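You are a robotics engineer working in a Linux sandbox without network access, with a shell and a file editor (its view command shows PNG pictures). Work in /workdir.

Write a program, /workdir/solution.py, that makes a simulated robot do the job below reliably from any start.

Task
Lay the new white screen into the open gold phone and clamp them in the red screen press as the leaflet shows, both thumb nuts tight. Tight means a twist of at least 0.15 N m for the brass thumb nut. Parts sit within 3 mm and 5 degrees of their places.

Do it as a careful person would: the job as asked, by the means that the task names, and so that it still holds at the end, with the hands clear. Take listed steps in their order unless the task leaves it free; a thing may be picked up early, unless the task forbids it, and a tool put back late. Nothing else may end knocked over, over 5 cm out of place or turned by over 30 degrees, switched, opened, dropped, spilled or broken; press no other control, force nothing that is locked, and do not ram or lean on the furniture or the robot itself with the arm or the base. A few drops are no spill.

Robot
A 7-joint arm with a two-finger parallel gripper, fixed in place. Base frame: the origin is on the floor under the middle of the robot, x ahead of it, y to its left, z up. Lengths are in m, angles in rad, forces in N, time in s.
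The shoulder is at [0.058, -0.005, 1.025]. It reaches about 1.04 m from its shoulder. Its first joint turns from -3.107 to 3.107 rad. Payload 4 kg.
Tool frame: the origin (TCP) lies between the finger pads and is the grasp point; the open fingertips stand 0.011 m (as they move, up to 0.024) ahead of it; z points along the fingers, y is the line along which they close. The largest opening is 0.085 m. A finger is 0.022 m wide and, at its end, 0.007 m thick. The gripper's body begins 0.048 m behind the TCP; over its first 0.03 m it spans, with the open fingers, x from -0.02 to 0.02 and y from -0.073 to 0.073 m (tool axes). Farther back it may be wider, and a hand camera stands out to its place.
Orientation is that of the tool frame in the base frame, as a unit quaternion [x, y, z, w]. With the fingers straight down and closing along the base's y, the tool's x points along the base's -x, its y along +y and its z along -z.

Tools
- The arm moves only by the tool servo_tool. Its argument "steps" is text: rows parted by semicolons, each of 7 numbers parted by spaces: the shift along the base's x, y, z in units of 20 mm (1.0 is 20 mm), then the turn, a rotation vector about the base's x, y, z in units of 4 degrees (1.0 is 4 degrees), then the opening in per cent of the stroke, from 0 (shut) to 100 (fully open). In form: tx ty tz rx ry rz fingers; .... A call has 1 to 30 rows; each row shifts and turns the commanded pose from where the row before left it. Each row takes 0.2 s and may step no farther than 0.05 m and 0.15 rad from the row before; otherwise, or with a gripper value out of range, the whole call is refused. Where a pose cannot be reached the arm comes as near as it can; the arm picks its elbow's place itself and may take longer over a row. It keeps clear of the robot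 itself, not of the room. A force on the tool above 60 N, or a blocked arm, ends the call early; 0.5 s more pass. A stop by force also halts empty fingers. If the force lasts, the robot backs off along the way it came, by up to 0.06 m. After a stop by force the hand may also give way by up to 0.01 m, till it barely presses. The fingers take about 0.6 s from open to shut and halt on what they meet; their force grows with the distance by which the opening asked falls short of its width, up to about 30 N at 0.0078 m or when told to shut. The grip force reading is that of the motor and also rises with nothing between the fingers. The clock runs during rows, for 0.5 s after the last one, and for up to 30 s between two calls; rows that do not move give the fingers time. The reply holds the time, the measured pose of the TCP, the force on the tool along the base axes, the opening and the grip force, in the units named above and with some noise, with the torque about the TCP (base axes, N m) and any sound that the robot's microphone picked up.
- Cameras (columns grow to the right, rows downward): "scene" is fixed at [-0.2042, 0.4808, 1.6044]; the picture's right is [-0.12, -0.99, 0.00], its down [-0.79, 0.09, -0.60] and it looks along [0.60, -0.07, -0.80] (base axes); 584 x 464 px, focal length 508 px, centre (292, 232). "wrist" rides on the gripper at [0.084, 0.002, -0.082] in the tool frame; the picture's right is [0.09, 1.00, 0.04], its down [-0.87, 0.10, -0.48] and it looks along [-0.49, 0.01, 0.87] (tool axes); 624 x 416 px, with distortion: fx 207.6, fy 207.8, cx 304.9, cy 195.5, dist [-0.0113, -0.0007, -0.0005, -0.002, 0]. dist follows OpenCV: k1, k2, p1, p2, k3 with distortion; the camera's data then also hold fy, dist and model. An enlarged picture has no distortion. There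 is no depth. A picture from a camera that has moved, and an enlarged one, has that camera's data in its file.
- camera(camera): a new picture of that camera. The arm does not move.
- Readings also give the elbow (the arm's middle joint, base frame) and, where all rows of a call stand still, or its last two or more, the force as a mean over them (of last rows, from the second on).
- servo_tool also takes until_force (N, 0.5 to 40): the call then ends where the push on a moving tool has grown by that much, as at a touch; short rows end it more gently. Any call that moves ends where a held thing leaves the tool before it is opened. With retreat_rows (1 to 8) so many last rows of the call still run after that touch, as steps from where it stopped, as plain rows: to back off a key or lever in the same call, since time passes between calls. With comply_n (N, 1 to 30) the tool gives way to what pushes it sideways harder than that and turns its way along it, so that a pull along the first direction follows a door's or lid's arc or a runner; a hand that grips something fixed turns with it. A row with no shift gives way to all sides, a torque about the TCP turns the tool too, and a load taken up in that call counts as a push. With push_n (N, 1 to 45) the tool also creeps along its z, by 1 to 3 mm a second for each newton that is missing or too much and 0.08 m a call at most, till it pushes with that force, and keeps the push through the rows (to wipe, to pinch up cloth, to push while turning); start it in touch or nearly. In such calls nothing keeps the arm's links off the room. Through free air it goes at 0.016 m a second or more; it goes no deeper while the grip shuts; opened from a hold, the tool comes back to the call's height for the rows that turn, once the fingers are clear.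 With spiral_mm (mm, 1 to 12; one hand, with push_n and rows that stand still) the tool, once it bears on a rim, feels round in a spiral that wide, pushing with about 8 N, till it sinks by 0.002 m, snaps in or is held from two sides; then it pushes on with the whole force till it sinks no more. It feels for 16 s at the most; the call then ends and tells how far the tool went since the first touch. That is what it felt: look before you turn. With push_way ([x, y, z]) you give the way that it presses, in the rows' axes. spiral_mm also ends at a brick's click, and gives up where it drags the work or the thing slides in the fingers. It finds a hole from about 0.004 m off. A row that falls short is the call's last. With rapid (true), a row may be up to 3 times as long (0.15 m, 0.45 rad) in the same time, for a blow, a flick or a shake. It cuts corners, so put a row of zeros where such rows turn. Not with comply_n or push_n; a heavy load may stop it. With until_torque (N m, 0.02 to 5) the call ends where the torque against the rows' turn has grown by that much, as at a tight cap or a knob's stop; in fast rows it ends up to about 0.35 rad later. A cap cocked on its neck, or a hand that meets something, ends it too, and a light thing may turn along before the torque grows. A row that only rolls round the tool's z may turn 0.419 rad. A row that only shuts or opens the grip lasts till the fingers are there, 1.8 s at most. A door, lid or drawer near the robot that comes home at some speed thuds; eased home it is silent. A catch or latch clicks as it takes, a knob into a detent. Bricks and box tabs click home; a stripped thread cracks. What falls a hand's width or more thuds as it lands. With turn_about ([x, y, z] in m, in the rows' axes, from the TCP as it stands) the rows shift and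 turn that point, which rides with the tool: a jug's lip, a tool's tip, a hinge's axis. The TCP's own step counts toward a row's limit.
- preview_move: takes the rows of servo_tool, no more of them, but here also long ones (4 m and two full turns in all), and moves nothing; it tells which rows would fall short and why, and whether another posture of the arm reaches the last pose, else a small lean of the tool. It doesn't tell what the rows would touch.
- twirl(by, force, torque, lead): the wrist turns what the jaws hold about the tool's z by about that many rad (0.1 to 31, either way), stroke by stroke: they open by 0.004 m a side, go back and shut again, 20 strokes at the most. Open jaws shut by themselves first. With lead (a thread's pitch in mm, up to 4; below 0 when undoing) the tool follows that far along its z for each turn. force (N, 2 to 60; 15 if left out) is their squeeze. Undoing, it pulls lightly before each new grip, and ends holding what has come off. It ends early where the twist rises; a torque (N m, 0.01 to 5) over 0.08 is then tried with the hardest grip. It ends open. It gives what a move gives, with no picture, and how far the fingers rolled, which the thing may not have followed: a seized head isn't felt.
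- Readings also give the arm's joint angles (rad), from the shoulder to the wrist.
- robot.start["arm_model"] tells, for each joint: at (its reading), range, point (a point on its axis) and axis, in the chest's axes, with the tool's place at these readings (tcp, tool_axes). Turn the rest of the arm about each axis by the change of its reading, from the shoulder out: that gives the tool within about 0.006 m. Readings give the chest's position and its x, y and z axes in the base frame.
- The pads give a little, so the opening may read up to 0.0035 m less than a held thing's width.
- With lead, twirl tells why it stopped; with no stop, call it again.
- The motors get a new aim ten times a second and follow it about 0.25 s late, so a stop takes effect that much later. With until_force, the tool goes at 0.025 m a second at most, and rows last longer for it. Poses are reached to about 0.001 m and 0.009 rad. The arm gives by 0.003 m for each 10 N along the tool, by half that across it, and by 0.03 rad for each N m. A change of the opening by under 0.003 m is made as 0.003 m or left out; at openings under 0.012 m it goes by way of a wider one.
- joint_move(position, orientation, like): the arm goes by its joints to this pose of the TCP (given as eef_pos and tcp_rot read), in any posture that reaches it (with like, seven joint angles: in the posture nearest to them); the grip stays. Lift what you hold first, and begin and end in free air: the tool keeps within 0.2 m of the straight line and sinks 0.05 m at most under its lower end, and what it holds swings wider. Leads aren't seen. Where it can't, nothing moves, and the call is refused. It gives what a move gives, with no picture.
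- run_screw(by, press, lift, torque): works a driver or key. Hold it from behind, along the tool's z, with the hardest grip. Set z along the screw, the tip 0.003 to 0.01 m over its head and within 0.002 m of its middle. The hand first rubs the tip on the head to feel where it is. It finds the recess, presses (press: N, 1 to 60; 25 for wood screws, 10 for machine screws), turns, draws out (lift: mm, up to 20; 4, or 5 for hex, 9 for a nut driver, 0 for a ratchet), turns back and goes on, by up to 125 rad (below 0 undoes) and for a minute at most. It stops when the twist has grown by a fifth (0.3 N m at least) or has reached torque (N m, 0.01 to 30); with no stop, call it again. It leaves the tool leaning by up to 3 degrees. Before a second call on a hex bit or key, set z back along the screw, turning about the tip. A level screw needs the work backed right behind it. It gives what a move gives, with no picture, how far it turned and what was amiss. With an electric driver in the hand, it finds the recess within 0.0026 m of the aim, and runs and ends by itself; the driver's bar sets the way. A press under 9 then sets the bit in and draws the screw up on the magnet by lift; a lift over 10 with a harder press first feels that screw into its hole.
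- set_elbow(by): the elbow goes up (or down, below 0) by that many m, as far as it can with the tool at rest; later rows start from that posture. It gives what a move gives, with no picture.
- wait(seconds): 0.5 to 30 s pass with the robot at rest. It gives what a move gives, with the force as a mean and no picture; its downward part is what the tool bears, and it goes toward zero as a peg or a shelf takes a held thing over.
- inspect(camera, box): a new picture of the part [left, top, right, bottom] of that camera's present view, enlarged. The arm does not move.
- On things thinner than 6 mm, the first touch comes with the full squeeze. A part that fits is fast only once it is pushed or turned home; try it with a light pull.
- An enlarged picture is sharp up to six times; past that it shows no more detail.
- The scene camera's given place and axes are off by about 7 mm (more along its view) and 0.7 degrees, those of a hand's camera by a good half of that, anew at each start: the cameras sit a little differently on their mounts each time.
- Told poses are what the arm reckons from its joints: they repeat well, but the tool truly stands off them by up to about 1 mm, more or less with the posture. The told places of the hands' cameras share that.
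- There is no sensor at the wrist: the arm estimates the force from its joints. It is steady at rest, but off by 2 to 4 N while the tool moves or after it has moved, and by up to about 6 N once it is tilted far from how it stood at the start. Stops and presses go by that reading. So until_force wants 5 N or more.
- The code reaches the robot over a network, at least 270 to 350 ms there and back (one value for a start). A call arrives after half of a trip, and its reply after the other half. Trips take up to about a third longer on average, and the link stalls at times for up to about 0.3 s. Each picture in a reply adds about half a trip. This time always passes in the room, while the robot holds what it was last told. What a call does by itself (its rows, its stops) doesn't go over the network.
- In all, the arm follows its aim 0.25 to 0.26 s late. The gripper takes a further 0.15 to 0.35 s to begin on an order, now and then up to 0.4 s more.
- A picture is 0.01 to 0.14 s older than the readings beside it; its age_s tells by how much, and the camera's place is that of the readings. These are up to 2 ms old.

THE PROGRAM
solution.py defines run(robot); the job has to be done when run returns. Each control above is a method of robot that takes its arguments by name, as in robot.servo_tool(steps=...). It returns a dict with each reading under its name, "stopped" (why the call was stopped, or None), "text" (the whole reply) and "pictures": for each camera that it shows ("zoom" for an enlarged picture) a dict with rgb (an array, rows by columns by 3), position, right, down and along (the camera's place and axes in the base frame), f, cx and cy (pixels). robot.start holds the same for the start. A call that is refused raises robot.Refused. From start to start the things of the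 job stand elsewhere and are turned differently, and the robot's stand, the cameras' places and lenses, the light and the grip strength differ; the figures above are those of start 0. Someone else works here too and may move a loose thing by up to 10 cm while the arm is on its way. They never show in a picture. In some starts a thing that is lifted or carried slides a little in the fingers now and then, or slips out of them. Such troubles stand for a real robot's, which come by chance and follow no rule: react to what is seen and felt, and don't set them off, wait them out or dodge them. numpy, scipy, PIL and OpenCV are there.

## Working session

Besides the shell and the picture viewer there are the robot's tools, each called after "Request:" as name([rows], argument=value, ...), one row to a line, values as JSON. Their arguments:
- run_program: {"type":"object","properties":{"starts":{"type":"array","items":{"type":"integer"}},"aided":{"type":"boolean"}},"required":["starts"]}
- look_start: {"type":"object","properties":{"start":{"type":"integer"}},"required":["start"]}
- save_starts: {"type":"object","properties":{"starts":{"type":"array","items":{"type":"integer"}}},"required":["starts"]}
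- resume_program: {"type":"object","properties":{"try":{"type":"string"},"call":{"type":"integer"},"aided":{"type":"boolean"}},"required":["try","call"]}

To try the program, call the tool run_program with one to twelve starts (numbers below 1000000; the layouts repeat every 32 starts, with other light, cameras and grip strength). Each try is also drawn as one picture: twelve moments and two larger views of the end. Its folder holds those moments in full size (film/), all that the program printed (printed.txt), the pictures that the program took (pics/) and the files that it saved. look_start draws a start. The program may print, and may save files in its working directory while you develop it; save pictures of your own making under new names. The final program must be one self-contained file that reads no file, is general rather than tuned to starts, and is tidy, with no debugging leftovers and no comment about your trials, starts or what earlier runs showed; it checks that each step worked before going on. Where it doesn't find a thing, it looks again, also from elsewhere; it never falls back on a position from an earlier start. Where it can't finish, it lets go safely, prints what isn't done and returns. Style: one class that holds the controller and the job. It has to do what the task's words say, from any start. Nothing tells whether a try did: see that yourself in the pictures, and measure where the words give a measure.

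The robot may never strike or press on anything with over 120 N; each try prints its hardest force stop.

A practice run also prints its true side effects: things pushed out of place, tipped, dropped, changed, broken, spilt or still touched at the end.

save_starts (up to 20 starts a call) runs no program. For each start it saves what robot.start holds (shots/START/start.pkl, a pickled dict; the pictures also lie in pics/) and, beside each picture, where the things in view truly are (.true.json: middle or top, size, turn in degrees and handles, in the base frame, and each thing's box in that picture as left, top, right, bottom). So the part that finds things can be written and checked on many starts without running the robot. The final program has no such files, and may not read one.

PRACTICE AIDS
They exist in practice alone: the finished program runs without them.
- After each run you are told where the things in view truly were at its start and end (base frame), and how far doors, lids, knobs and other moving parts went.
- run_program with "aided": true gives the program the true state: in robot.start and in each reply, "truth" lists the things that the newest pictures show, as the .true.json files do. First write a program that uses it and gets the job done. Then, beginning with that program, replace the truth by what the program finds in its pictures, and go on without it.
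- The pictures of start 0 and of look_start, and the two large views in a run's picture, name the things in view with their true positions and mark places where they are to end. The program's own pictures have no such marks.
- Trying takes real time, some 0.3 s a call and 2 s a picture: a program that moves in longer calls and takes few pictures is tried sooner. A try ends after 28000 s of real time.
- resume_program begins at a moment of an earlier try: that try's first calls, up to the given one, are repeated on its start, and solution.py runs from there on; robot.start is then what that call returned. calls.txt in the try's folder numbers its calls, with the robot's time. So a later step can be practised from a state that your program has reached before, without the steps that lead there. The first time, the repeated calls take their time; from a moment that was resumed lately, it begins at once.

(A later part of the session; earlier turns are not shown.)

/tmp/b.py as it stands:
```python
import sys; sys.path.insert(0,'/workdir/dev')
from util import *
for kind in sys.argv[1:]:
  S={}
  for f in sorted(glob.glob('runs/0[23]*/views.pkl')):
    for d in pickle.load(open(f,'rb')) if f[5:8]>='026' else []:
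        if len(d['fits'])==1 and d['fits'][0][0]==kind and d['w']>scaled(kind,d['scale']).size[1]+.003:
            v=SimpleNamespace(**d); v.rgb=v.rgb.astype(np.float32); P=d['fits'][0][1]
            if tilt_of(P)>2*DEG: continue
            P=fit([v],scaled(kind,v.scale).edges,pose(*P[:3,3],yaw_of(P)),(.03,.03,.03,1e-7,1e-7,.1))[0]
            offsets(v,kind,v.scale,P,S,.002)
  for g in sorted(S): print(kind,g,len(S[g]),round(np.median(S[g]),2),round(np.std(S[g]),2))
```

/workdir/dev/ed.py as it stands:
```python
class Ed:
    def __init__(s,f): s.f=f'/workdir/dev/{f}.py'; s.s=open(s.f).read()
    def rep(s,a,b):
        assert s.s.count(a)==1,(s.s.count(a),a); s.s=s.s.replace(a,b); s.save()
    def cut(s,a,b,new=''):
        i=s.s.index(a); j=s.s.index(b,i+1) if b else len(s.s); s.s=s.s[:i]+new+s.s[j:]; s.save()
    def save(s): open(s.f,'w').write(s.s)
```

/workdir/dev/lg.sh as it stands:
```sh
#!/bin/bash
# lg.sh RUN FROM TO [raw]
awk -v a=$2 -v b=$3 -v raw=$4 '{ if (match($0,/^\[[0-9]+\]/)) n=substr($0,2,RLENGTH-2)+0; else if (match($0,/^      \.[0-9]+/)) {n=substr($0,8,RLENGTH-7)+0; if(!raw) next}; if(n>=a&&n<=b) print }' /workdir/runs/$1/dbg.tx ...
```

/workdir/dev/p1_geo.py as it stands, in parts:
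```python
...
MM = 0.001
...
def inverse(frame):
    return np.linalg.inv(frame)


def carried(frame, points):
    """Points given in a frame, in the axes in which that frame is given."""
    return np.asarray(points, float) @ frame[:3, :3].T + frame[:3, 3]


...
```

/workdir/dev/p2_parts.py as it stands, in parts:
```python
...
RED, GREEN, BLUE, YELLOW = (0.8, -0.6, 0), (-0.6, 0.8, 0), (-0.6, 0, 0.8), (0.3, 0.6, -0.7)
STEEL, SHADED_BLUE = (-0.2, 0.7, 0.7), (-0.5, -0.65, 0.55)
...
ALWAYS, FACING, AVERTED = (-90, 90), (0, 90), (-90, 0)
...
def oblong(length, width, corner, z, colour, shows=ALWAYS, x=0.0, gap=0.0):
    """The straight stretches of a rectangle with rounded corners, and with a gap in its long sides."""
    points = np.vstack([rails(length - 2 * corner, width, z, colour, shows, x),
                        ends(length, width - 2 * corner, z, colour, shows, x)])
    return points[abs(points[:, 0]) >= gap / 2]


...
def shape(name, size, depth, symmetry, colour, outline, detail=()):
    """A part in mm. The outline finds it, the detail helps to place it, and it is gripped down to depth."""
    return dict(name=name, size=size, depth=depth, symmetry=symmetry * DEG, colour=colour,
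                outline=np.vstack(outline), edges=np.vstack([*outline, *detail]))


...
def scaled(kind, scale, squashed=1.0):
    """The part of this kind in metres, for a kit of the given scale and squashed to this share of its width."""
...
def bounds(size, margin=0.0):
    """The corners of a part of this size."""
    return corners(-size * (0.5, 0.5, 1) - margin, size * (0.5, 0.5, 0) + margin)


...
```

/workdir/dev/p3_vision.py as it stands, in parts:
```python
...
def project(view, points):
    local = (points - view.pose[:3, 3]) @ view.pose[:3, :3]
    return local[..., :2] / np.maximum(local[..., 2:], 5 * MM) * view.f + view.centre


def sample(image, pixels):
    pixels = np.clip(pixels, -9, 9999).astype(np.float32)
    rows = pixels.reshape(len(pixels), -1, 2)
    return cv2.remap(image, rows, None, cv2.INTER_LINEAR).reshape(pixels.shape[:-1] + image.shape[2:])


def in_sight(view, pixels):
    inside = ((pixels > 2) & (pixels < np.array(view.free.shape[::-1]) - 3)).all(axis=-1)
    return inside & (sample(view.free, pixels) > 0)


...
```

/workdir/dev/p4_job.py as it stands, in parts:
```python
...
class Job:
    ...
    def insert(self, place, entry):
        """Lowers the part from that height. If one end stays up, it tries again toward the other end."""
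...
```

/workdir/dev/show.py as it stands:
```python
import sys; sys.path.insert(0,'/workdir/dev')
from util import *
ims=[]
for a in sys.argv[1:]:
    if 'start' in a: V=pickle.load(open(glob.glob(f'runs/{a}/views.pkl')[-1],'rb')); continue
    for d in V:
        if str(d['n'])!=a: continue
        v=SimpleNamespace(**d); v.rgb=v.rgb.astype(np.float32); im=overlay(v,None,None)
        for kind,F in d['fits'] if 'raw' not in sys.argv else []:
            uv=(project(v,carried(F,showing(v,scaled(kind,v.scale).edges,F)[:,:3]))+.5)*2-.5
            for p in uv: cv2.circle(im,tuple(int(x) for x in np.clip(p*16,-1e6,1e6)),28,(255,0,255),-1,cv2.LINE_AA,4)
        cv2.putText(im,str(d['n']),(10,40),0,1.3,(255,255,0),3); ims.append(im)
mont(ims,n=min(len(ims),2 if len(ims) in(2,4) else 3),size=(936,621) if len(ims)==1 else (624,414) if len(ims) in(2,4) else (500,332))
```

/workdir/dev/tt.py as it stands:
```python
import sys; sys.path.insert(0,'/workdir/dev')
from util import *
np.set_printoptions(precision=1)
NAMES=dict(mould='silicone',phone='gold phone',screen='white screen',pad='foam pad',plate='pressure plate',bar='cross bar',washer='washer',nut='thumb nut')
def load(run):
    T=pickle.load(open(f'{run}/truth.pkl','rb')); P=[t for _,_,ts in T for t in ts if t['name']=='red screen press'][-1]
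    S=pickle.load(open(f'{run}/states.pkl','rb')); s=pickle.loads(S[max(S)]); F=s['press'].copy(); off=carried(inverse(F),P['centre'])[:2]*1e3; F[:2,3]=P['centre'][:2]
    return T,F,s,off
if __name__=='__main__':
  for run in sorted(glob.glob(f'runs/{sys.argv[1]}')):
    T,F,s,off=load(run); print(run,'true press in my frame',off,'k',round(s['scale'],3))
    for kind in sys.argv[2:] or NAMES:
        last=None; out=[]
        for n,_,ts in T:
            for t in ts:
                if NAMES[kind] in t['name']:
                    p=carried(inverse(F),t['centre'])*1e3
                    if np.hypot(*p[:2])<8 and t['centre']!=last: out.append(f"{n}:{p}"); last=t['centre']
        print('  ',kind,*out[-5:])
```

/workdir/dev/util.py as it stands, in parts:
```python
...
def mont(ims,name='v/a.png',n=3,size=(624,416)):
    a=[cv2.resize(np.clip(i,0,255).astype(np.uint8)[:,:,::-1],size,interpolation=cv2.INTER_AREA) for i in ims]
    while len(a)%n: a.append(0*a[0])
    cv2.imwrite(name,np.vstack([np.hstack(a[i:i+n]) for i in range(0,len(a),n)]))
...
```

View /workdir/v/a.png

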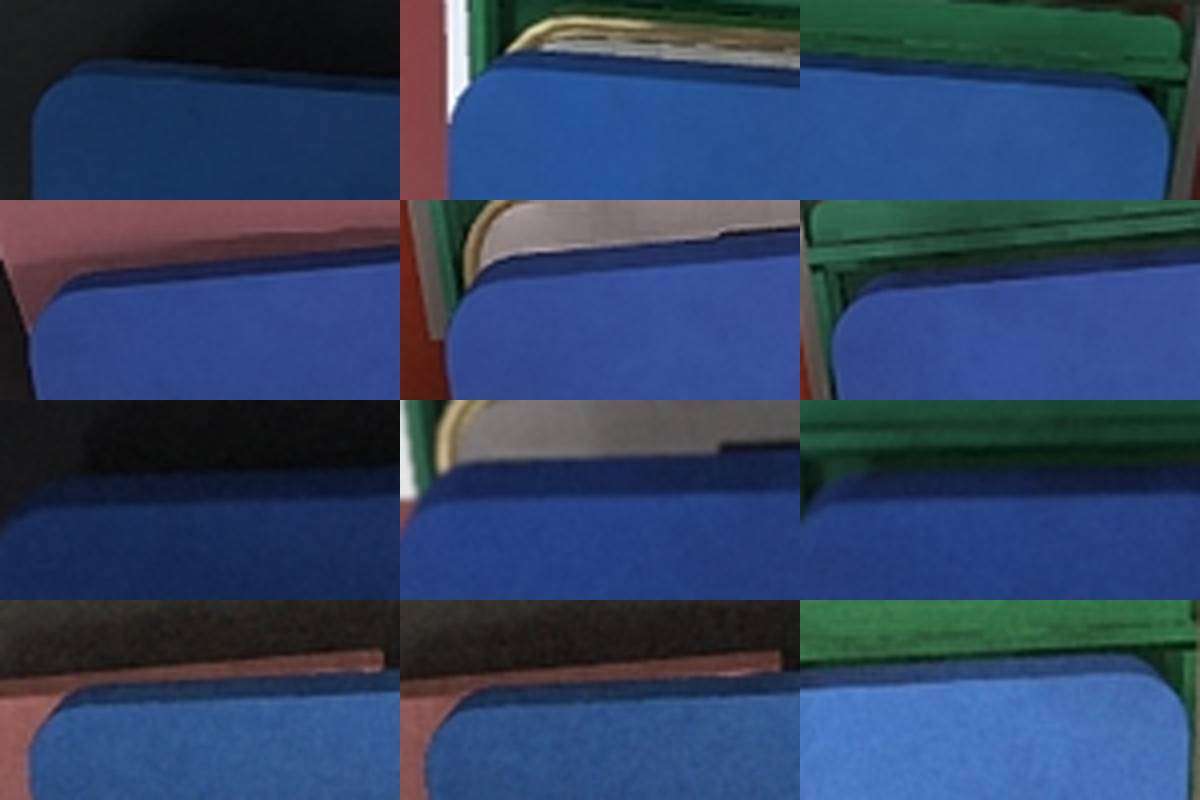

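```bash
cd /workdir; sed -i "s/^\(STEEL, SHADED_BLUE = (-0.2, 0.7, 0.7), \).*/\1(-0.6, -0.55, 0.55)/" dev/p2_parts.py; python3 - <<'E'
import sys; sys.path.insert(0,'dev')
from ed import Ed
e=Ed('p2_parts')
e.cut("    pad=shape(","    plate=","""    pad=shape('foam pad', (124.5, 57.1, 8.3), 8.8, 180, 'blue',
              [oblong(124.5, 57.1, 7, -0.4, BLUE, AVERTED), oblong(124.5, 57.1, 7, -8.3, SHADED_BLUE, FACING)],
              [oblong(124.5, 57.1, 7, 0, BLUE, (7, 90))]),
""")
E
python3 dev/bias.py '030_*' pad; python3 /tmp/b.py pad; cat > /tmp/d.py <<'E'
import sys; sys.path.insert(0,'/workdir/dev')
from util import *
ims=[]
for run,ns in (('030_start3',(223,225,227)),('030_start7',(240,242,244)),('030_start11',(179,181,183,185))):
    V=pickle.load(open(f'runs/{run}/views.pkl','rb')); im=np.zeros((330,900,3),np.float32)
    S=pickle.load(open(f'runs/{run}/states.pkl','rb')); s=pickle.loads(S[max(S)])
    for d in V:
        if d['n'] in ns:
            v=SimpleNamespace(**d); xs,ys=np.meshgrid(np.arange(-430,470)*MM,np.arange(160,-170,-1)*MM)
            px=project(v,carried(v.press,np.dstack([xs,ys,0*xs-.007]))); ok=in_sight(v,px); im[ok]=sample(v.rgb,px)[ok]
    for i,h in s['homes'].items():
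        k=['mould','phone','screen','pad','plate','bar','washer','washer','nut','nut'][i]
        c=carried(inverse(s['press'])@h,bounds(scaled(k,s['scale']).size))[[0,2,6,4],:2]*1e3*(1,-1)+(430,160); cv2.polylines(im,[c.astype(np.int32)],True,(255,255,0))
    ims.append(im)
mont(ims,n=1,size=(900,330))
E
python3 /tmp/d.py
```

```text
('pad', 'held') 24 x, x toward cam, y, z [-0.28 -0.28  0.19  0.53  0.04  0.96] [0.48 0.49 0.53 0.53 0.46 0.06]
('pad', 'laid') 11 x, x toward cam, y, z [ 0.13 -0.19 -0.49  0.11 -0.2   0.96] [0.44 0.41 0.53 0.34 0.11 0.07]
('pad', 'loose') 20 x, x toward cam, y, z [-0.39 -0.48  0.26  0.   -0.21  0.94] [0.58 0.51 0.56 0.51 0.15 0.06]
pad x-62.2z-0.4s-90,0 65 0.03 0.06
pad x-62.2z-8.3s0,90 18 0.0 0.37
pad x-62.2z0.0s7,90 13 0.03 0.06
pad x62.2z-0.4s-90,0 24 0.05 0.05
pad x62.2z-8.3s0,90 58 -0.02 0.37
pad x62.2z0.0s7,90 40 0.04 0.09
pad y28.6z-0.4s-90,0 83 -0.04 0.06
```

View /workdir/v/a.png

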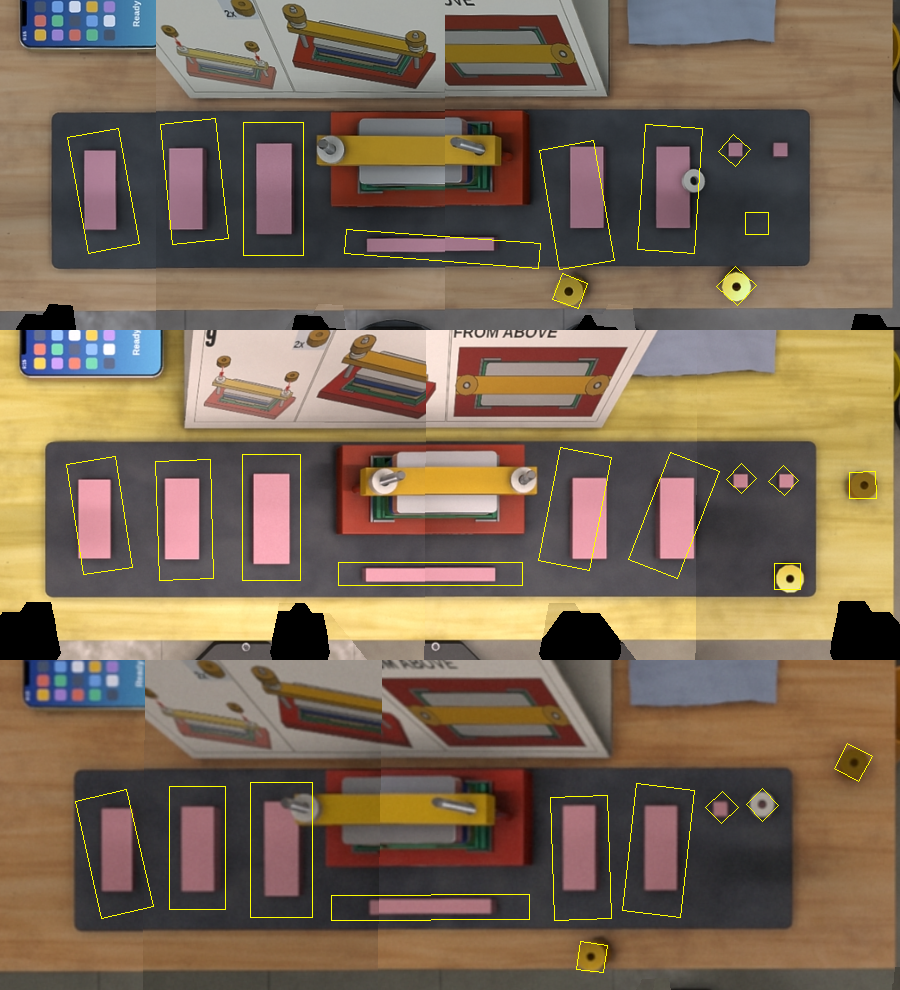

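```bash
cd /workdir; dev/lg.sh 027_start4 110 205 | grep 'measure \|feel' | grep -v '\[-\?[123][0-9][0-9]\.'; dev/lg.sh 027_start9 195 275 | grep -v '^ \|survey'; python3 dev/show.py 027_start9 202 208 210 212 027_start8 239 241
```

```text
[112] feel [ 0.4 0.4 22.4 0.2 -0.1 -0.3] True [-1.0, -0.8, 0.6]
[116] measure pad [ -1.3 0.7 22.3 -0. -0.4 179.7] q0.95
[132] feel [ 0.4 0.6 27. 0. 0.4 -0.1] False [-2.0, -1.2, 5.6]
[136] measure plate [ 0.5 1. 28.1 0.1 0.7 -0. ] q1.00
[138] measure bar [ 23.9 -84. 1.9 -0.1 -0.2 13. ] q1.00
[140] measure bar [ 23.9 -84.4 1.9 0.2 -0.1 13. ] q0.97
[152] feel [-0.5 -0.6 57.8 -0.1 0.2 -0.3] False [-0.3, -0.5, 0.3]
[154] feel [ 0.3 0.1 34.1 -0.1 0.4 -0.1] False [-0.2, -0.8, 3.2]
[157] measure bar [ 0.3 -0.2 34.8 -0.2 1. 179.9] q1.00
[175] feel [-77.9 -0.5 54.6 0.1 -0. 60.3] False [-1.2, 0.2, 0.0]
[177] feel [-77.8 0.4 39.9 0.2 -0.3 60.3] False [-1.6, -1.7, 5.7]
[180] measure washer [-78. 0.4 41.7 -0. 1. 43.2] q1.00
[196] feel [78.3 0.4 54. -0. 0.2 45.1] False [-0.9, -0.7, 1.3]
[198] feel [78. 0.4 39.7 -0. 0.1 45. ] False [-0.7, -0.7, 5.6]
[201] measure washer [77.4 -0. 39.6 0.2 0.8 43.2] q1.00
[203] measure nut [ 357.5 -121.7 -4.2 41.4 6. 30.6] q0.99
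[205] measure nut [ 357.6 -121.7 -3.9 41.3 5.9 1.3] q1.00
[195] measure nut [ -30.8 -139.6 -4. -0.6 0.1 14.9] q1.00
[197] measure nut [ -30.9 -139.8 -4.4 -0.6 0.1 14.8] q1.00
[203] measure_held nut [ -1.2 0.2 7.1 -0.1 -0. -89.8] q0.98 w28.8/28.9
[205] measure_held nut [ -0.9 -0.1 7.3 -0.3 0.1 -89.4] q1.00 w28.8/28.9
[209] feel [-88.2 -0. 72.1 -0.1 -0.2 -0.2] False [-0.6, -0.1, 1.8]
[210] measure_held nut [ -0.6 -0.1 7.2 -0.5 3. -83.6] q1.00 w27.6/28.9
[211] feel [-87.8 -0.4 67. -0.7 0.2 1.5] True [-2.0, -1.2, -0.2]
[214] measure nut [-87.9 -0.2 67. -1.1 -0. 1.7] q1.00
[214] -- lay_next nut
[216] measure nut [381.4 65.5 -2.6 -40.7 4.9 168.5] q1.00
[218] measure nut [ 381.4 65.5 -2.2 -39.7 4.4 -161.1] q1.00
[224] measure_held nut [ -2.7 0.8 2.4 -0.3 37.7 118.4] q1.00 w28.1/28.9
[226] measure_held nut [ -2. 0.3 3.1 -2.1 42.2 119. ] q0.61 w28.1/28.9
[228] measure_held nut [ -2. 0.3 3.1 -2.1 42.2 119. ] q0.57 w28.1/28.9
[228] FAIL put it cannot be made out in the fingers
[231] feel [ 381. 66.3 -2. -39.8 4.4 -160.9] True [-1.4, 1.2, 3.2]
[233] -- lay_next nut
[241] measure nut [380.3 65.7 -2.1 -36.1 2.9 167.3] q1.00
[243] measure nut [380.3 65.8 -2.6 -34.1 4.6 76.7] q1.00
[249] measure_held nut [-3.9 0.4 3.7 -2.2 33.2 -0.7] q1.00 w28.4/28.9
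[251] measure_held nut [-3.9 0.4 3.7 -2.2 33.2 -0.7] q0.51 w28.4/28.9
[251] FAIL put it cannot be made out in the fingers
[255] feel [255.4 34.3 2.9 -28. -7.2 152.5] True [-0.3, 2.1, 3.3]
[257] -- lay_next nut
[265] measure nut [257. 26.9 2.1 -3.9 0.4 59.7] q1.00
[267] measure nut [256.9 26.9 1.7 -3.8 0.3 59.6] q1.00
[273] measure_held nut [-1.2 0. 6.4 -0.5 0.2 -0.1] q1.00 w28.8/28.9
[275] measure_held nut [-1.6 -0.1 7. -0.3 0. -0. ] q1.00 w28.8/28.9
```

View /workdir/v/a.png

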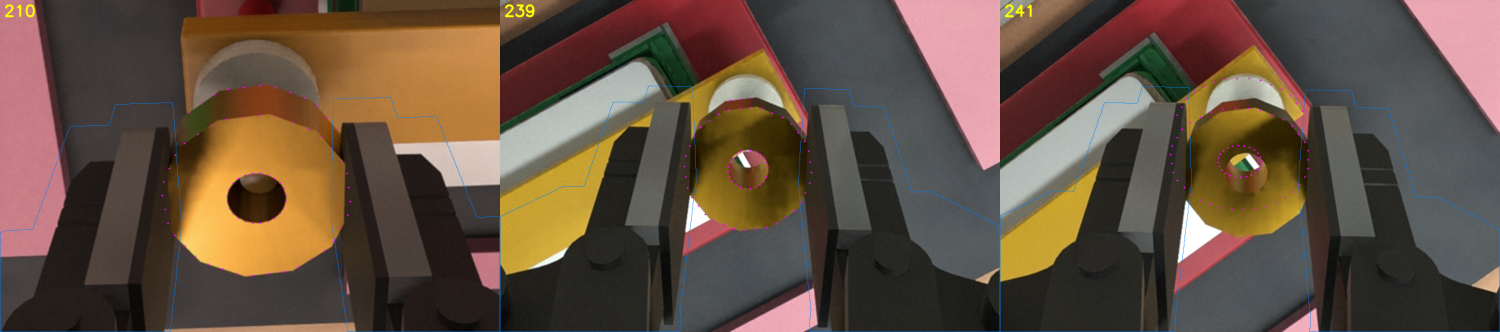

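```bash
cd /workdir; ls; ls dev; wc -l dev/*.py; cat dev/build.sh; cat dev/p1_geo.py dev/p2_parts.py
```

```text
dev
pics
runs
shots
solution.py
start0
v
ba.py
base.py
bias.py
build.sh
cal.pkl
ed.py
lg.sh
mont.py
p1_geo.py
p2_parts.py
p3_vision.py
p4_job.py
p9_debug.py
press.pkl
reg.py
rel.py
show.py
sl.py
t1.py
t2.py
t3.py
t4.py
t5.py
tr.py
tt.py
util.py
x0.py
x1.py
x2.py
   50 dev/ba.py
   29 dev/base.py
   22 dev/bias.py
    7 dev/ed.py
   10 dev/mont.py
   79 dev/p1_geo.py
  158 dev/p2_parts.py
  203 dev/p3_vision.py
  654 dev/p4_job.py
   69 dev/p9_debug.py
   19 dev/reg.py
   19 dev/rel.py
   13 dev/show.py
   12 dev/sl.py
   15 dev/t1.py
   56 dev/t2.py
   21 dev/t3.py
   23 dev/t4.py
   20 dev/t5.py
   13 dev/tr.py
   19 dev/tt.py
   33 dev/util.py
    6 dev/x0.py
   16 dev/x1.py
    2 dev/x2.py
 1568 total
#!/bin/bash
cd /workdir; cat dev/p1_geo.py dev/p2_parts.py dev/p3_vision.py dev/p4_job.py > solution.py
[ "$1" = final ] || cat dev/p9_debug.py $@ >> solution.py
python3 -c "import solution"; rm -rf __pycache__
"""Lays the new screen into the open phone and clamps both in the screen press.

The hand camera is calibrated on the press. Every part is then found by its outline, measured again in
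the fingers, laid in its place by touch and looked at once more before the next one is fetched.

Poses are 4 x 4 matrices. A part's frame has its origin in the middle of its top face, x along its
length and z up. The press's frame lies on its base, x to the right and y toward the leaflet.
"""
import re
from contextlib import suppress
from types import SimpleNamespace

import cv2
import numpy as np
from scipy import fft, ndimage
from scipy.optimize import least_squares
from scipy.spatial.transform import Rotation

MM = 0.001
DEG = np.pi / 180
UP = np.array([0.0, 0.0, 1.0])
FINGERS_DOWN = np.diag([1.0, -1.0, -1.0, 1.0])


# ---------------------------------------------------------------------------------------- geometry

def pose(x=0.0, y=0.0, z=0.0, yaw=0.0, lean=(0.0, 0.0, 0.0)):
    """The pose at a place, turned about z by yaw and then by the rotation vector lean."""
    out = np.eye(4)
    out[:3, :3] = cv2.Rodrigues(np.array(lean, float))[0] @ cv2.Rodrigues(UP * yaw)[0]
    out[:3, 3] = x, y, z
    return out


def inverse(frame):
    return np.linalg.inv(frame)


def carried(frame, points):
    """Points given in a frame, in the axes in which that frame is given."""
    return np.asarray(points, float) @ frame[:3, :3].T + frame[:3, 3]


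def as_step(frame):
    """A pose as six numbers: its shift and its rotation vector."""
    return np.r_[frame[:3, 3], Rotation.from_matrix(frame[:3, :3]).as_rotvec()]


def from_step(step):
    return pose(*step[:3], lean=step[3:6])


def yaw_of(frame):
    return np.arctan2(frame[1, 0], frame[0, 0])


def tilt_of(frame):
    return np.arccos(np.clip(frame[2, 2], -1, 1))


def lean_of(axis):
    """The rotation vector that takes the vertical to this axis by the shortest way."""
    about = np.cross(UP, axis)
    return about / max(np.linalg.norm(about), 1e-9) * np.arccos(np.clip(axis[2], -1, 1))


def wrapped(angle, period=2 * np.pi):
    return (angle + period / 2) % period - period / 2


def apart(a, b):
    """The level distance between two poses."""
    return np.linalg.norm(a[:2, 3] - b[:2, 3])


def corners(low, high):
    return np.array([[x, y, z] for x in (low[0], high[0]) for y in (low[1], high[1]) for z in (low[2], high[2])])


# ------------------------------------------------------------------------------- shapes of the parts

# How the colour inside an edge differs from that outside it; ANY takes every change of colour.
ANY, LIGHT, DARK = (0, 0, 0), (0.58, 0.58, 0.58), (-0.58, -0.58, -0.58)
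RED, GREEN, BLUE, YELLOW = (0.8, -0.6, 0), (-0.6, 0.8, 0), (-0.6, 0, 0.8), (0.3, 0.6, -0.7)
STEEL, SHADED_BLUE = (-0.2, 0.7, 0.7), (-0.6, -0.55, 0.55)
# The angles from which an edge shows, from straight above it toward the side that its wall faces.
ALWAYS, FACING, AVERTED = (-90, 90), (0, 90), (-90, 0)


def edge(start, end, z, colour, shows=ALWAYS, spacing=2.0):
    """Points along a level edge that has the inside on its left: place, outward normal, colour, shows."""
    start, end = np.array(start, float), np.array(end, float)
    length = np.linalg.norm(end - start)
    count = max(1, round(length / spacing))
    along = (end - start) / length
    return np.array([[*(start + (end - start) * (i + 0.5) / count), z, along[1], -along[0], 0, *colour, *shows]
                     for i in range(count)])


def rails(length, width, z, colour, shows=ALWAYS, x=0.0):
    """The long sides of a rectangle."""
    a, b = length / 2, width / 2
    return np.vstack([edge((x - a, -b), (x + a, -b), z, colour, shows, 3.0),
                      edge((x + a, b), (x - a, b), z, colour, shows, 3.0)])


def ends(length, width, z, colour, shows=ALWAYS, x=0.0):
    """The short sides of a rectangle."""
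    a, b = length / 2, width / 2
    return np.vstack([edge((x + a, -b), (x + a, b), z, colour, shows, 1.5),
                      edge((x - a, b), (x - a, -b), z, colour, shows, 1.5)])


def oblong(length, width, corner, z, colour, shows=ALWAYS, x=0.0, gap=0.0):
    """The straight stretches of a rectangle with rounded corners, and with a gap in its long sides."""
    points = np.vstack([rails(length - 2 * corner, width, z, colour, shows, x),
                        ends(length, width - 2 * corner, z, colour, shows, x)])
    return points[abs(points[:, 0]) >= gap / 2]


def ring(across, z, colour, shows=ALWAYS, x=0.0, sides=24):
    """A regular polygon, given its width across the flats."""
    turns = (np.arange(sides + 1) + 0.5) * 2 * np.pi / sides
    points = np.c_[np.cos(turns), np.sin(turns)] * across / 2 / np.cos(np.pi / sides) + (x, 0)
    return np.vstack([edge(a, b, z, colour, shows, 3.0) for a, b in zip(points, points[1:])])


def hollow(points):
    """The same edge as the rim of a hole or a pocket."""
    return points * (1, 1, 1, -1, -1, -1, 1, 1, 1, 1, 1)


def shape(name, size, depth, symmetry, colour, outline, detail=()):
    """A part in mm. The outline finds it, the detail helps to place it, and it is gripped down to depth."""
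    return dict(name=name, size=size, depth=depth, symmetry=symmetry * DEG, colour=colour,
                outline=np.vstack(outline), edges=np.vstack([*outline, *detail]))


STUD_X, STUD_TOP = 86.3, 64.0
SHAPES = dict(
    press=shape('screen press', (200, 94.6, 14), 0, 180, 'red',
                [oblong(200, 94.6, 3, -0.3, RED, AVERTED), oblong(200, 94.6, 3, -9.5, RED, FACING)],
                [oblong(144.55, 69.8, 4, 3.8, STEEL, gap=100), hollow(oblong(138, 63.5, 4, 2.3, STEEL, FACING, gap=100)),
                 hollow(oblong(140.3, 65.4, 4, 3.7, STEEL, AVERTED, gap=100)),
                 ring(6.3, STUD_TOP, LIGHT, x=-STUD_X), ring(6.3, STUD_TOP, LIGHT, x=STUD_X)]),
    mould=shape('silicone mould', (136.8, 62.2, 10.2), 10.3, 180, 'green',
                [rails(38, 62.2, 0, GREEN, x=-44), rails(38, 62.2, 0, GREEN, x=44), rails(40, 62.2, -4, GREEN),
                 ends(129, 54, 0, GREEN, (-90, -43)), ends(136.7, 54, -4, GREEN, (-43, 0)),
                 ends(136.7, 54, -6, GREEN, FACING)]),
    phone=shape('gold phone', (124.4, 57.2, 7.4), 6.0, 360, 'framed',
                [rails(108, 57.2, -0.3, ANY), oblong(64.7, 41.7, 2, -0.8, DARK, x=-10.4),
                 oblong(29.2, 45.9, 4, -0.8, DARK, x=40.85), oblong(10.3, 42, 3, -0.8, DARK, x=-51.25)]),
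    screen=shape('new screen', (120.8, 53.6, 2.7), 5.0, 180, 'framed',
                 [oblong(120.8, 53.6, 7, 0, LIGHT), oblong(100.6, 49.2, 1, 0, DARK)]),
    pad=shape('foam pad', (124.5, 57.1, 8.3), 8.8, 180, 'blue',
              [oblong(124.5, 57.1, 7, -0.4, BLUE, AVERTED), oblong(124.5, 57.1, 7, -8.3, SHADED_BLUE, FACING)],
              [oblong(124.5, 57.1, 7, 0, BLUE, (7, 90))]),
    plate=shape('pressure plate', (128.7, 59, 6.3), 6.5, 180, 'silver', [oblong(128.7, 59, 6, -0.6, ANY)]),
    bar=shape('cross bar', (199.6, 25.2, 8.4), 6.9, 180, 'yellow',
              [oblong(199.6, 25.2, 2, 0, YELLOW), ring(9.7, 0, DARK, x=-STUD_X), ring(9.7, 0, DARK, x=STUD_X)]),
    washer=shape('washer', (23.1, 23.1, 5.2), 5.2, 15, 'white',
                 [ring(23.1, 0, ANY, (-90, 12), sides=36), ring(23.1, -5.2, ANY, (12, 90), sides=36),
                  ring(9.5, 0, ANY)], [ring(23.1, 0, ANY, (12, 90))]),
    nut=shape('thumb nut', (28.4, 28.4, 14.7), 7.5, 30, 'brass',
              [ring(28.4, 0, ANY, sides=12), ring(28.4, -9.8, ANY, (12, 90), sides=12), ring(9, 0, DARK)]),
    cap=shape('bottle cap', (37.3, 37.3, 16), 0, 15, 'blue',
              [ring(37.3, 0, BLUE, AVERTED), ring(37.3, -16, BLUE, FACING)]),
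)


def scaled(kind, scale, squashed=1.0):
    """The part of this kind in metres, for a kit of the given scale and squashed to this share of its width."""
    part = SimpleNamespace(kind=kind, round=kind in ('washer', 'nut', 'cap'), **SHAPES[kind])
    unit = np.r_[np.array([1, squashed, 1]) * scale * MM, np.ones(8)]
    part.size, part.depth = part.size * unit[:3], part.depth * scale * MM
    part.outline, part.edges = part.outline * unit, part.edges * unit
    return part


def bounds(size, margin=0.0):
    """The corners of a part of this size."""
    return corners(-size * (0.5, 0.5, 1) - margin, size * (0.5, 0.5, 0) + margin)


def gap_to(frame, size, points):
    """How far the points lie outside a box, which is given like a part. Below zero they lie inside."""
    beyond = abs(carried(inverse(frame), points) + UP * size[2] / 2) - np.asarray(size) / 2
    return np.linalg.norm(np.maximum(beyond, 0), axis=-1) + np.minimum(beyond.max(axis=-1), 0)


def alike(part, frame):
    """The poses in which the part lies just as it does in this one."""
    return [frame @ pose(yaw=turn) for turn in np.arange(0, 2 * np.pi - 1e-6, part.symmetry)]


def deviation(part, frame, wanted):
    """How far and by what angle a part is from a wanted pose."""
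    angle = min(np.linalg.norm(as_step(inverse(wanted) @ twin)[3:]) for twin in alike(part, frame))
    return np.linalg.norm((frame - wanted)[:3, 3]), tilt_of(inverse(wanted) @ frame) if part.round else angle


# ------------------------------------------------------------------------------- shape of the gripper

WIDEST = 0.0858


def fingertip(opening):
    """How far the fingertips stand ahead of the TCP at this opening."""
    return np.sqrt(0.0565 ** 2 - (opening / 2 - 0.006) ** 2) - 0.0321


def fingers(opening, margin=0.0):
    """The fingers and their linkage as convex bodies in the tool's frame."""
    tip, inner = fingertip(opening) + margin, opening / 2 - margin
    outer, side = opening / 2 + 0.007 + margin, 0.011 + margin
    pad = corners((-side, inner, tip - 0.007), (side, outer, tip))
    finger = corners((-side, inner, tip - 0.036), (side, outer + 0.006, tip - 0.006))
    knuckle = corners((-side - 0.003, inner, tip - 0.05), (side + 0.003, outer + 0.008, tip - 0.034))
    knuckle[[2, 6], 1] += 0.018
    linkage = corners((-side - 0.009, 0, -0.085), (side + 0.009, outer + 0.026, tip - 0.05))
    linkage[[2, 6], 1], linkage[[1, 5], 1] = 0.073, inner
    return [piece * (1, way, 1) for piece in (pad, finger, knuckle, linkage) for way in (-1, 1)]


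def wrist(lens):
    """The gripper's body, the camera with its bracket and the wrist's lug as bodies in the tool's frame."""
    return [corners((-0.042, -0.04, -0.2), (0.037, 0.04, -0.085)),
            corners((-0.045, -0.02, -0.04), (0.01, 0.02, 0.002)) + lens,
            corners((0.03, -0.046, -0.172), (0.067, 0.046, -0.147))]


def filled(body, count=5):
    """A grid of points through a body that is given by its eight corners."""
    blend = np.linspace((1, 0), (0, 1), count)
    return np.einsum('ai,bj,ck,ijkn->abcn', blend, blend, blend, body.reshape(2, 2, 2, 3)).reshape(-1, 3)
```

```bash
cd /workdir; cat dev/p3_vision.py
```

```text
# ------------------------------------------------------------------------------------------ vision

def camera_pose(picture):
    axes = np.stack([picture['right'], picture['down'], picture['along']], axis=1)
    return pose(*picture['position'], lean=Rotation.from_matrix(axes).as_rotvec())


def view_of(picture, correction):
    """A picture with its camera. The mask 'free' is cleared where something is known to be in the way."""
    rgb = np.asarray(picture['rgb'], np.float32)
    return SimpleNamespace(rgb=rgb, pose=camera_pose(picture) @ correction, f=picture['f'],
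                           centre=np.array([picture['cx'] - 0.5, picture['cy']]),
                           free=np.ones(rgb.shape[:2], np.uint8))


def project(view, points):
    local = (points - view.pose[:3, 3]) @ view.pose[:3, :3]
    return local[..., :2] / np.maximum(local[..., 2:], 5 * MM) * view.f + view.centre


def sample(image, pixels):
    pixels = np.clip(pixels, -9, 9999).astype(np.float32)
    rows = pixels.reshape(len(pixels), -1, 2)
    return cv2.remap(image, rows, None, cv2.INTER_LINEAR).reshape(pixels.shape[:-1] + image.shape[2:])


def in_sight(view, pixels):
    inside = ((pixels > 2) & (pixels < np.array(view.free.shape[::-1]) - 3)).all(axis=-1)
    return inside & (sample(view.free, pixels) > 0)


def hide(view, points):
    """Marks what lies behind the convex body with these corners as not seen."""
    hull = cv2.convexHull(np.clip(project(view, points), -30000, 30000).astype(np.int32))
    cv2.fillConvexPoly(view.free, hull, 0)


def showing(view, edges, frame):
    """Those of a part's edge points that the part itself does not hide."""
    to_eye = carried(inverse(frame), view.pose[:3, 3]) - edges[:, :3]
    angle = np.arctan2((to_eye * edges[:, 3:6]).sum(axis=1), abs(to_eye[:, 2])) / DEG
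    return edges[(angle >= edges[:, 9]) & (angle <= edges[:, 10])]


def search(view, part, middle, reach, turns, cell, count=8):
    """The best places for the part's outline in the level plane through middle, as (score, pose).

    The picture is redrawn on that plane, and the directions of its edges are matched with the outline
    in each of the given turns. reach is how far from middle the part may lie, along middle's x and y.
    """
    half = np.ceil((np.array(reach) + 0.6 * np.hypot(*part.size[:2]) + 8 * MM) / cell).astype(int)
    xs, ys = np.meshgrid(np.arange(-half[0], half[0] + 1) * cell, np.arange(-half[1], half[1] + 1) * cell)
    pixels = project(view, carried(middle, np.dstack([xs, ys, 0 * xs])))
    eye = carried(inverse(middle), view.pose[:3, 3])
    smooth = cv2.GaussianBlur(view.rgb, (0, 0), max(0.4, 0.5 * cell * view.f / np.linalg.norm(eye)))
    plane = cv2.GaussianBlur(np.log(sample(smooth, pixels) + 15), (0, 0), 0.8)
    slope = (cv2.Sobel(plane, cv2.CV_32F, 1, 0) + 1j * cv2.Sobel(plane, cv2.CV_32F, 0, 1)) / 8
    field = (slope ** 2).sum(axis=2) / ((abs(slope) ** 2).sum(axis=2) + 0.03 ** 2)
    field *= ndimage.binary_erosion(in_sight(view, pixels), iterations=2)
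    padded = [fft.next_fast_len(n) for n in field.shape]
    spectrum = fft.fft2(field, padded)
    best, which = np.full(field.shape, -1.0), np.zeros(field.shape, int)
    for index, turn in enumerate(turns):
        points = showing(view, part.outline, middle @ turn)
        pair = [carried(turn, points[:, :3] + shift * np.cross(UP, points[:, 3:6])) for shift in (0, 0.1 * MM)]
        at, beside = [eye + (end - eye) * eye[2] / (eye[2] - end[:, 2:]) for end in pair]
        normal = (beside - at)[:, 1] - 1j * (beside - at)[:, 0]
        stencil = np.zeros(padded, np.complex64)
        cells = np.round(at[:, 1::-1] / cell).astype(int) % padded
        np.add.at(stencil, tuple(cells.T), (normal / abs(normal)) ** 2 / len(points))
        score = fft.ifft2(spectrum * fft.fft2(stencil).conj()).real[:field.shape[0], :field.shape[1]]
        which[score > best] = index
        best = np.maximum(best, score)
    best[(abs(xs) > reach[0]) | (abs(ys) > reach[1])] = -1
    found = []
    for _ in range(count):
        peak = np.unravel_index(best.argmax(), best.shape)
        if best[peak] < 0.3:
            break
        found.append((best[peak], middle @ pose(xs[peak], ys[peak]) @ turns[which[peak]]))
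        best[np.hypot(xs - xs[peak], ys - ys[peak]) < 4 * cell] = -1
    return found


def match_edges(view, edges, frame, reach):
    """Looks across each edge point of a part, as far as reach, for the edge in the picture."""
    edges = showing(view, edges, frame)
    at = project(view, carried(frame, edges[:, :3]))
    seen = in_sight(view, at)
    if seen.sum() < 6:
        return None
    edges, at = edges[seen], at[seen]
    points = carried(frame, edges[:, :3])
    along = project(view, points + 0.1 * MM * np.cross(UP, edges[:, 3:6]) @ frame[:3, :3].T) - at
    along /= np.linalg.norm(along, axis=1, keepdims=True)
    normal = along[:, ::-1] * (-1, 1)
    per_metre = view.f / carried(inverse(view.pose), points)[:, 2]
    span = np.clip(reach * per_metre, 2.0, 60.0)
    steps = np.arange(-np.ceil(span.max()) - 3, np.ceil(span.max()) + 3.1, 0.5)
    line = at[:, None] + steps[:, None] * normal[:, None]
    profile = sum(sample(view.rgb, line + side * along[:, None]) for side in (-2, -1, 0, 1, 2)) / 5
    fall = -2 * ndimage.gaussian_filter1d(profile, 1.6, axis=1, order=1, mode='nearest')
    colour = edges[:, None, 6:9]
    strength = np.where(colour.any(axis=2), (fall * colour).sum(axis=2), np.linalg.norm(fall, axis=2))
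    inside = np.roll(profile, 5, axis=1)
    own = (inside * colour).sum(axis=2) >= np.minimum(colour.sum(axis=2), 0.2) * np.linalg.norm(inside, axis=2)
    peaks = (strength == ndimage.maximum_filter1d(strength, 5, axis=1)) & own & in_sight(view, line)
    merit = np.sqrt(np.maximum(strength, 0)) * peaks * np.maximum(1 - (steps / span[:, None] / 1.3) ** 2, 0)
    rows, pick = np.arange(len(at)), np.clip(merit.argmax(axis=1), 1, len(steps) - 2)
    before, peak, after = (strength[rows, pick + i] for i in (-1, 0, 1))
    offset = steps[pick] + np.clip(0.25 * (after - before) / np.maximum(2 * peak - before - after, 1e-6), -0.5, 0.5)
    weight = np.clip((peak - 1.0) / 3.0, 0, 1) * (merit[rows, pick] > 0)
    return SimpleNamespace(view=view, points=edges[:, :3], pixels=at + offset[:, None] * normal, normal=normal,
                           weight=weight, span=span, slack=np.maximum(0.8, 0.25 * MM * per_metre),
                           share=seen.mean())


def misfit(match, frame):
    """How many pixels each matched edge lies from where the pose puts it."""
    return ((project(match.view, carried(frame, match.points)) - match.pixels) * match.normal).sum(axis=1)


def fit(views, edges, guess, freedom, reach=2.5 * MM):
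    """The pose near the guess at which the edges lie on those in the views, and the share that does.

    freedom tells how far each of the pose's six numbers may be from the guess.
    """
    step = np.zeros(6)
    for shrink in (1.0, 0.7, 0.45, 0.3, 0.2):
        matches = [match_edges(view, edges, guess @ from_step(step), reach * shrink) for view in views]
        matches = [match for match in matches if match]
        if not matches:
            return guess, 0.0

        def errors(at, matches=matches):
            frame = guess @ from_step(at)
            return np.concatenate([misfit(match, frame) for match in matches])

        weight = np.concatenate([match.weight for match in matches])
        span = np.concatenate([match.span for match in matches])
        error = errors(step)
        slopes = np.stack([(errors(step + nudge) - error) / 1e-5 for nudge in np.eye(6) * 1e-5], axis=1)
        for _ in range(4):
            weighted = slopes.T * weight / (1 + (error / (0.3 * span)) ** 2) / span ** 2
            stiffness = 1 / np.square(freedom)
            step = step - np.linalg.solve(weighted @ slopes + np.diag(stiffness), weighted @ error + stiffness * step)
            error = errors(step)
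    good = (abs(error) < np.concatenate([match.slack for match in matches])) & (weight > 0.2)
    return guess @ from_step(step), good.mean() * min(1.0, 2 * max(match.share for match in matches))


def looks_like(view, part, frame):
    """Whether the face in this pose has the part's colours."""
    length, width = part.size[:2]
    if part.round:
        rim = inner = ring(0.7 * width / MM, 0, ANY)[:, :3] * MM
    else:
        shares = 0.85 if part.kind == 'phone' else 0.96, 0.8 if part.kind == 'press' else 0.5
        rim, inner = (rails(0.7 * length / MM, share * width / MM, 0, ANY)[:, :3] * MM for share in shares)
    pixels = project(view, carried(frame, np.stack([rim, inner])))
    seen = in_sight(view, pixels).all(axis=0)
    if seen.mean() < 0.3:
        return False
    rim, inner = sample(view.rgb, pixels)[:, seen] + 1
    red, green, blue = inner.T
    even = inner.sum(axis=1) > 0.7 * rim.sum(axis=1)
    pale = (inner.min(axis=1) > 0.6 * inner.max(axis=1)) & (green > 1.4 * np.percentile(view.rgb[::6, ::6, 1], 5))
    tests = dict(red=red > 1.6 * np.maximum(green, blue), green=(green > 1.25 * red) & (green > 1.05 * blue),
                 blue=(blue > 1.35 * red) & (blue > 1.05 * green), yellow=(red > 1.5 * blue) & (green > 1.3 * blue),
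                 brass=(np.minimum(red, green) > 1.2 * blue) | (np.minimum(red, green) > 200),
                 framed=~even, silver=even & pale, white=pale)
    return tests[part.colour].mean() > 0.6


def attitudes(part, askew=False):
    """Sets of ways in which a part may lie: as it was laid out, or askew as after a fall."""
    step = 15 * DEG if part.round else (0.008 if askew else 0.004) / part.size[0]
    level = [pose(yaw=yaw) for yaw in np.arange(0, part.symmetry, step)]
    if part.round:
        tilts = (25, 42, 60) if askew else (25, 42) if part.kind == 'nut' else ()
        return [level] + [[pose(yaw=yaw * DEG) @ pose(lean=(tilt * DEG, 0, 0)) for yaw in range(0, 360, 15)]
                          for tilt in tilts]
    leans = [(roll * DEG, pitch * DEG, 0) for roll in range(-48, 49, 16) for pitch in range(-28, 29, 14)]
    return [[turn @ pose(lean=lean) for turn in level] for lean in leans] if askew else [level]


def sighting(views, part, guess, reach=2.5 * MM):
    """The part fitted to the views: its pose, and the share of its edges that bear the pose out."""
    give = 0.012 / part.size[0]
    starts = [guess @ pose(yaw=yaw * DEG) for yaw in ((0, 10, 20) if part.kind == 'nut' else (0,))]
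    fits = [fit(views, part.edges, start, (0.03, 0.03, 0.03, give, give, 2 * give), reach) for start in starts]
    frame, share = max(fits, key=lambda result: result[1])
    return SimpleNamespace(part=part, pose=frame, share=share * looks_like(views[-1], part, frame))


def spot(view, part, middle, reach, turn_sets, count):
    """Sightings of the part near middle, best first."""
    cell = (0.9 if part.round else 1.6 if len(turn_sets) < 10 else 2.5) * MM
    rough = [frame for turns in turn_sets for _, frame in search(view, part, middle, reach, turns, cell, count)]
    found = [sighting([view], part, frame, 2 * cell) for frame in rough if looks_like(view, part, frame)]
    return sorted((each for each in found if each.share > 0.6), key=lambda each: -each.share)
```

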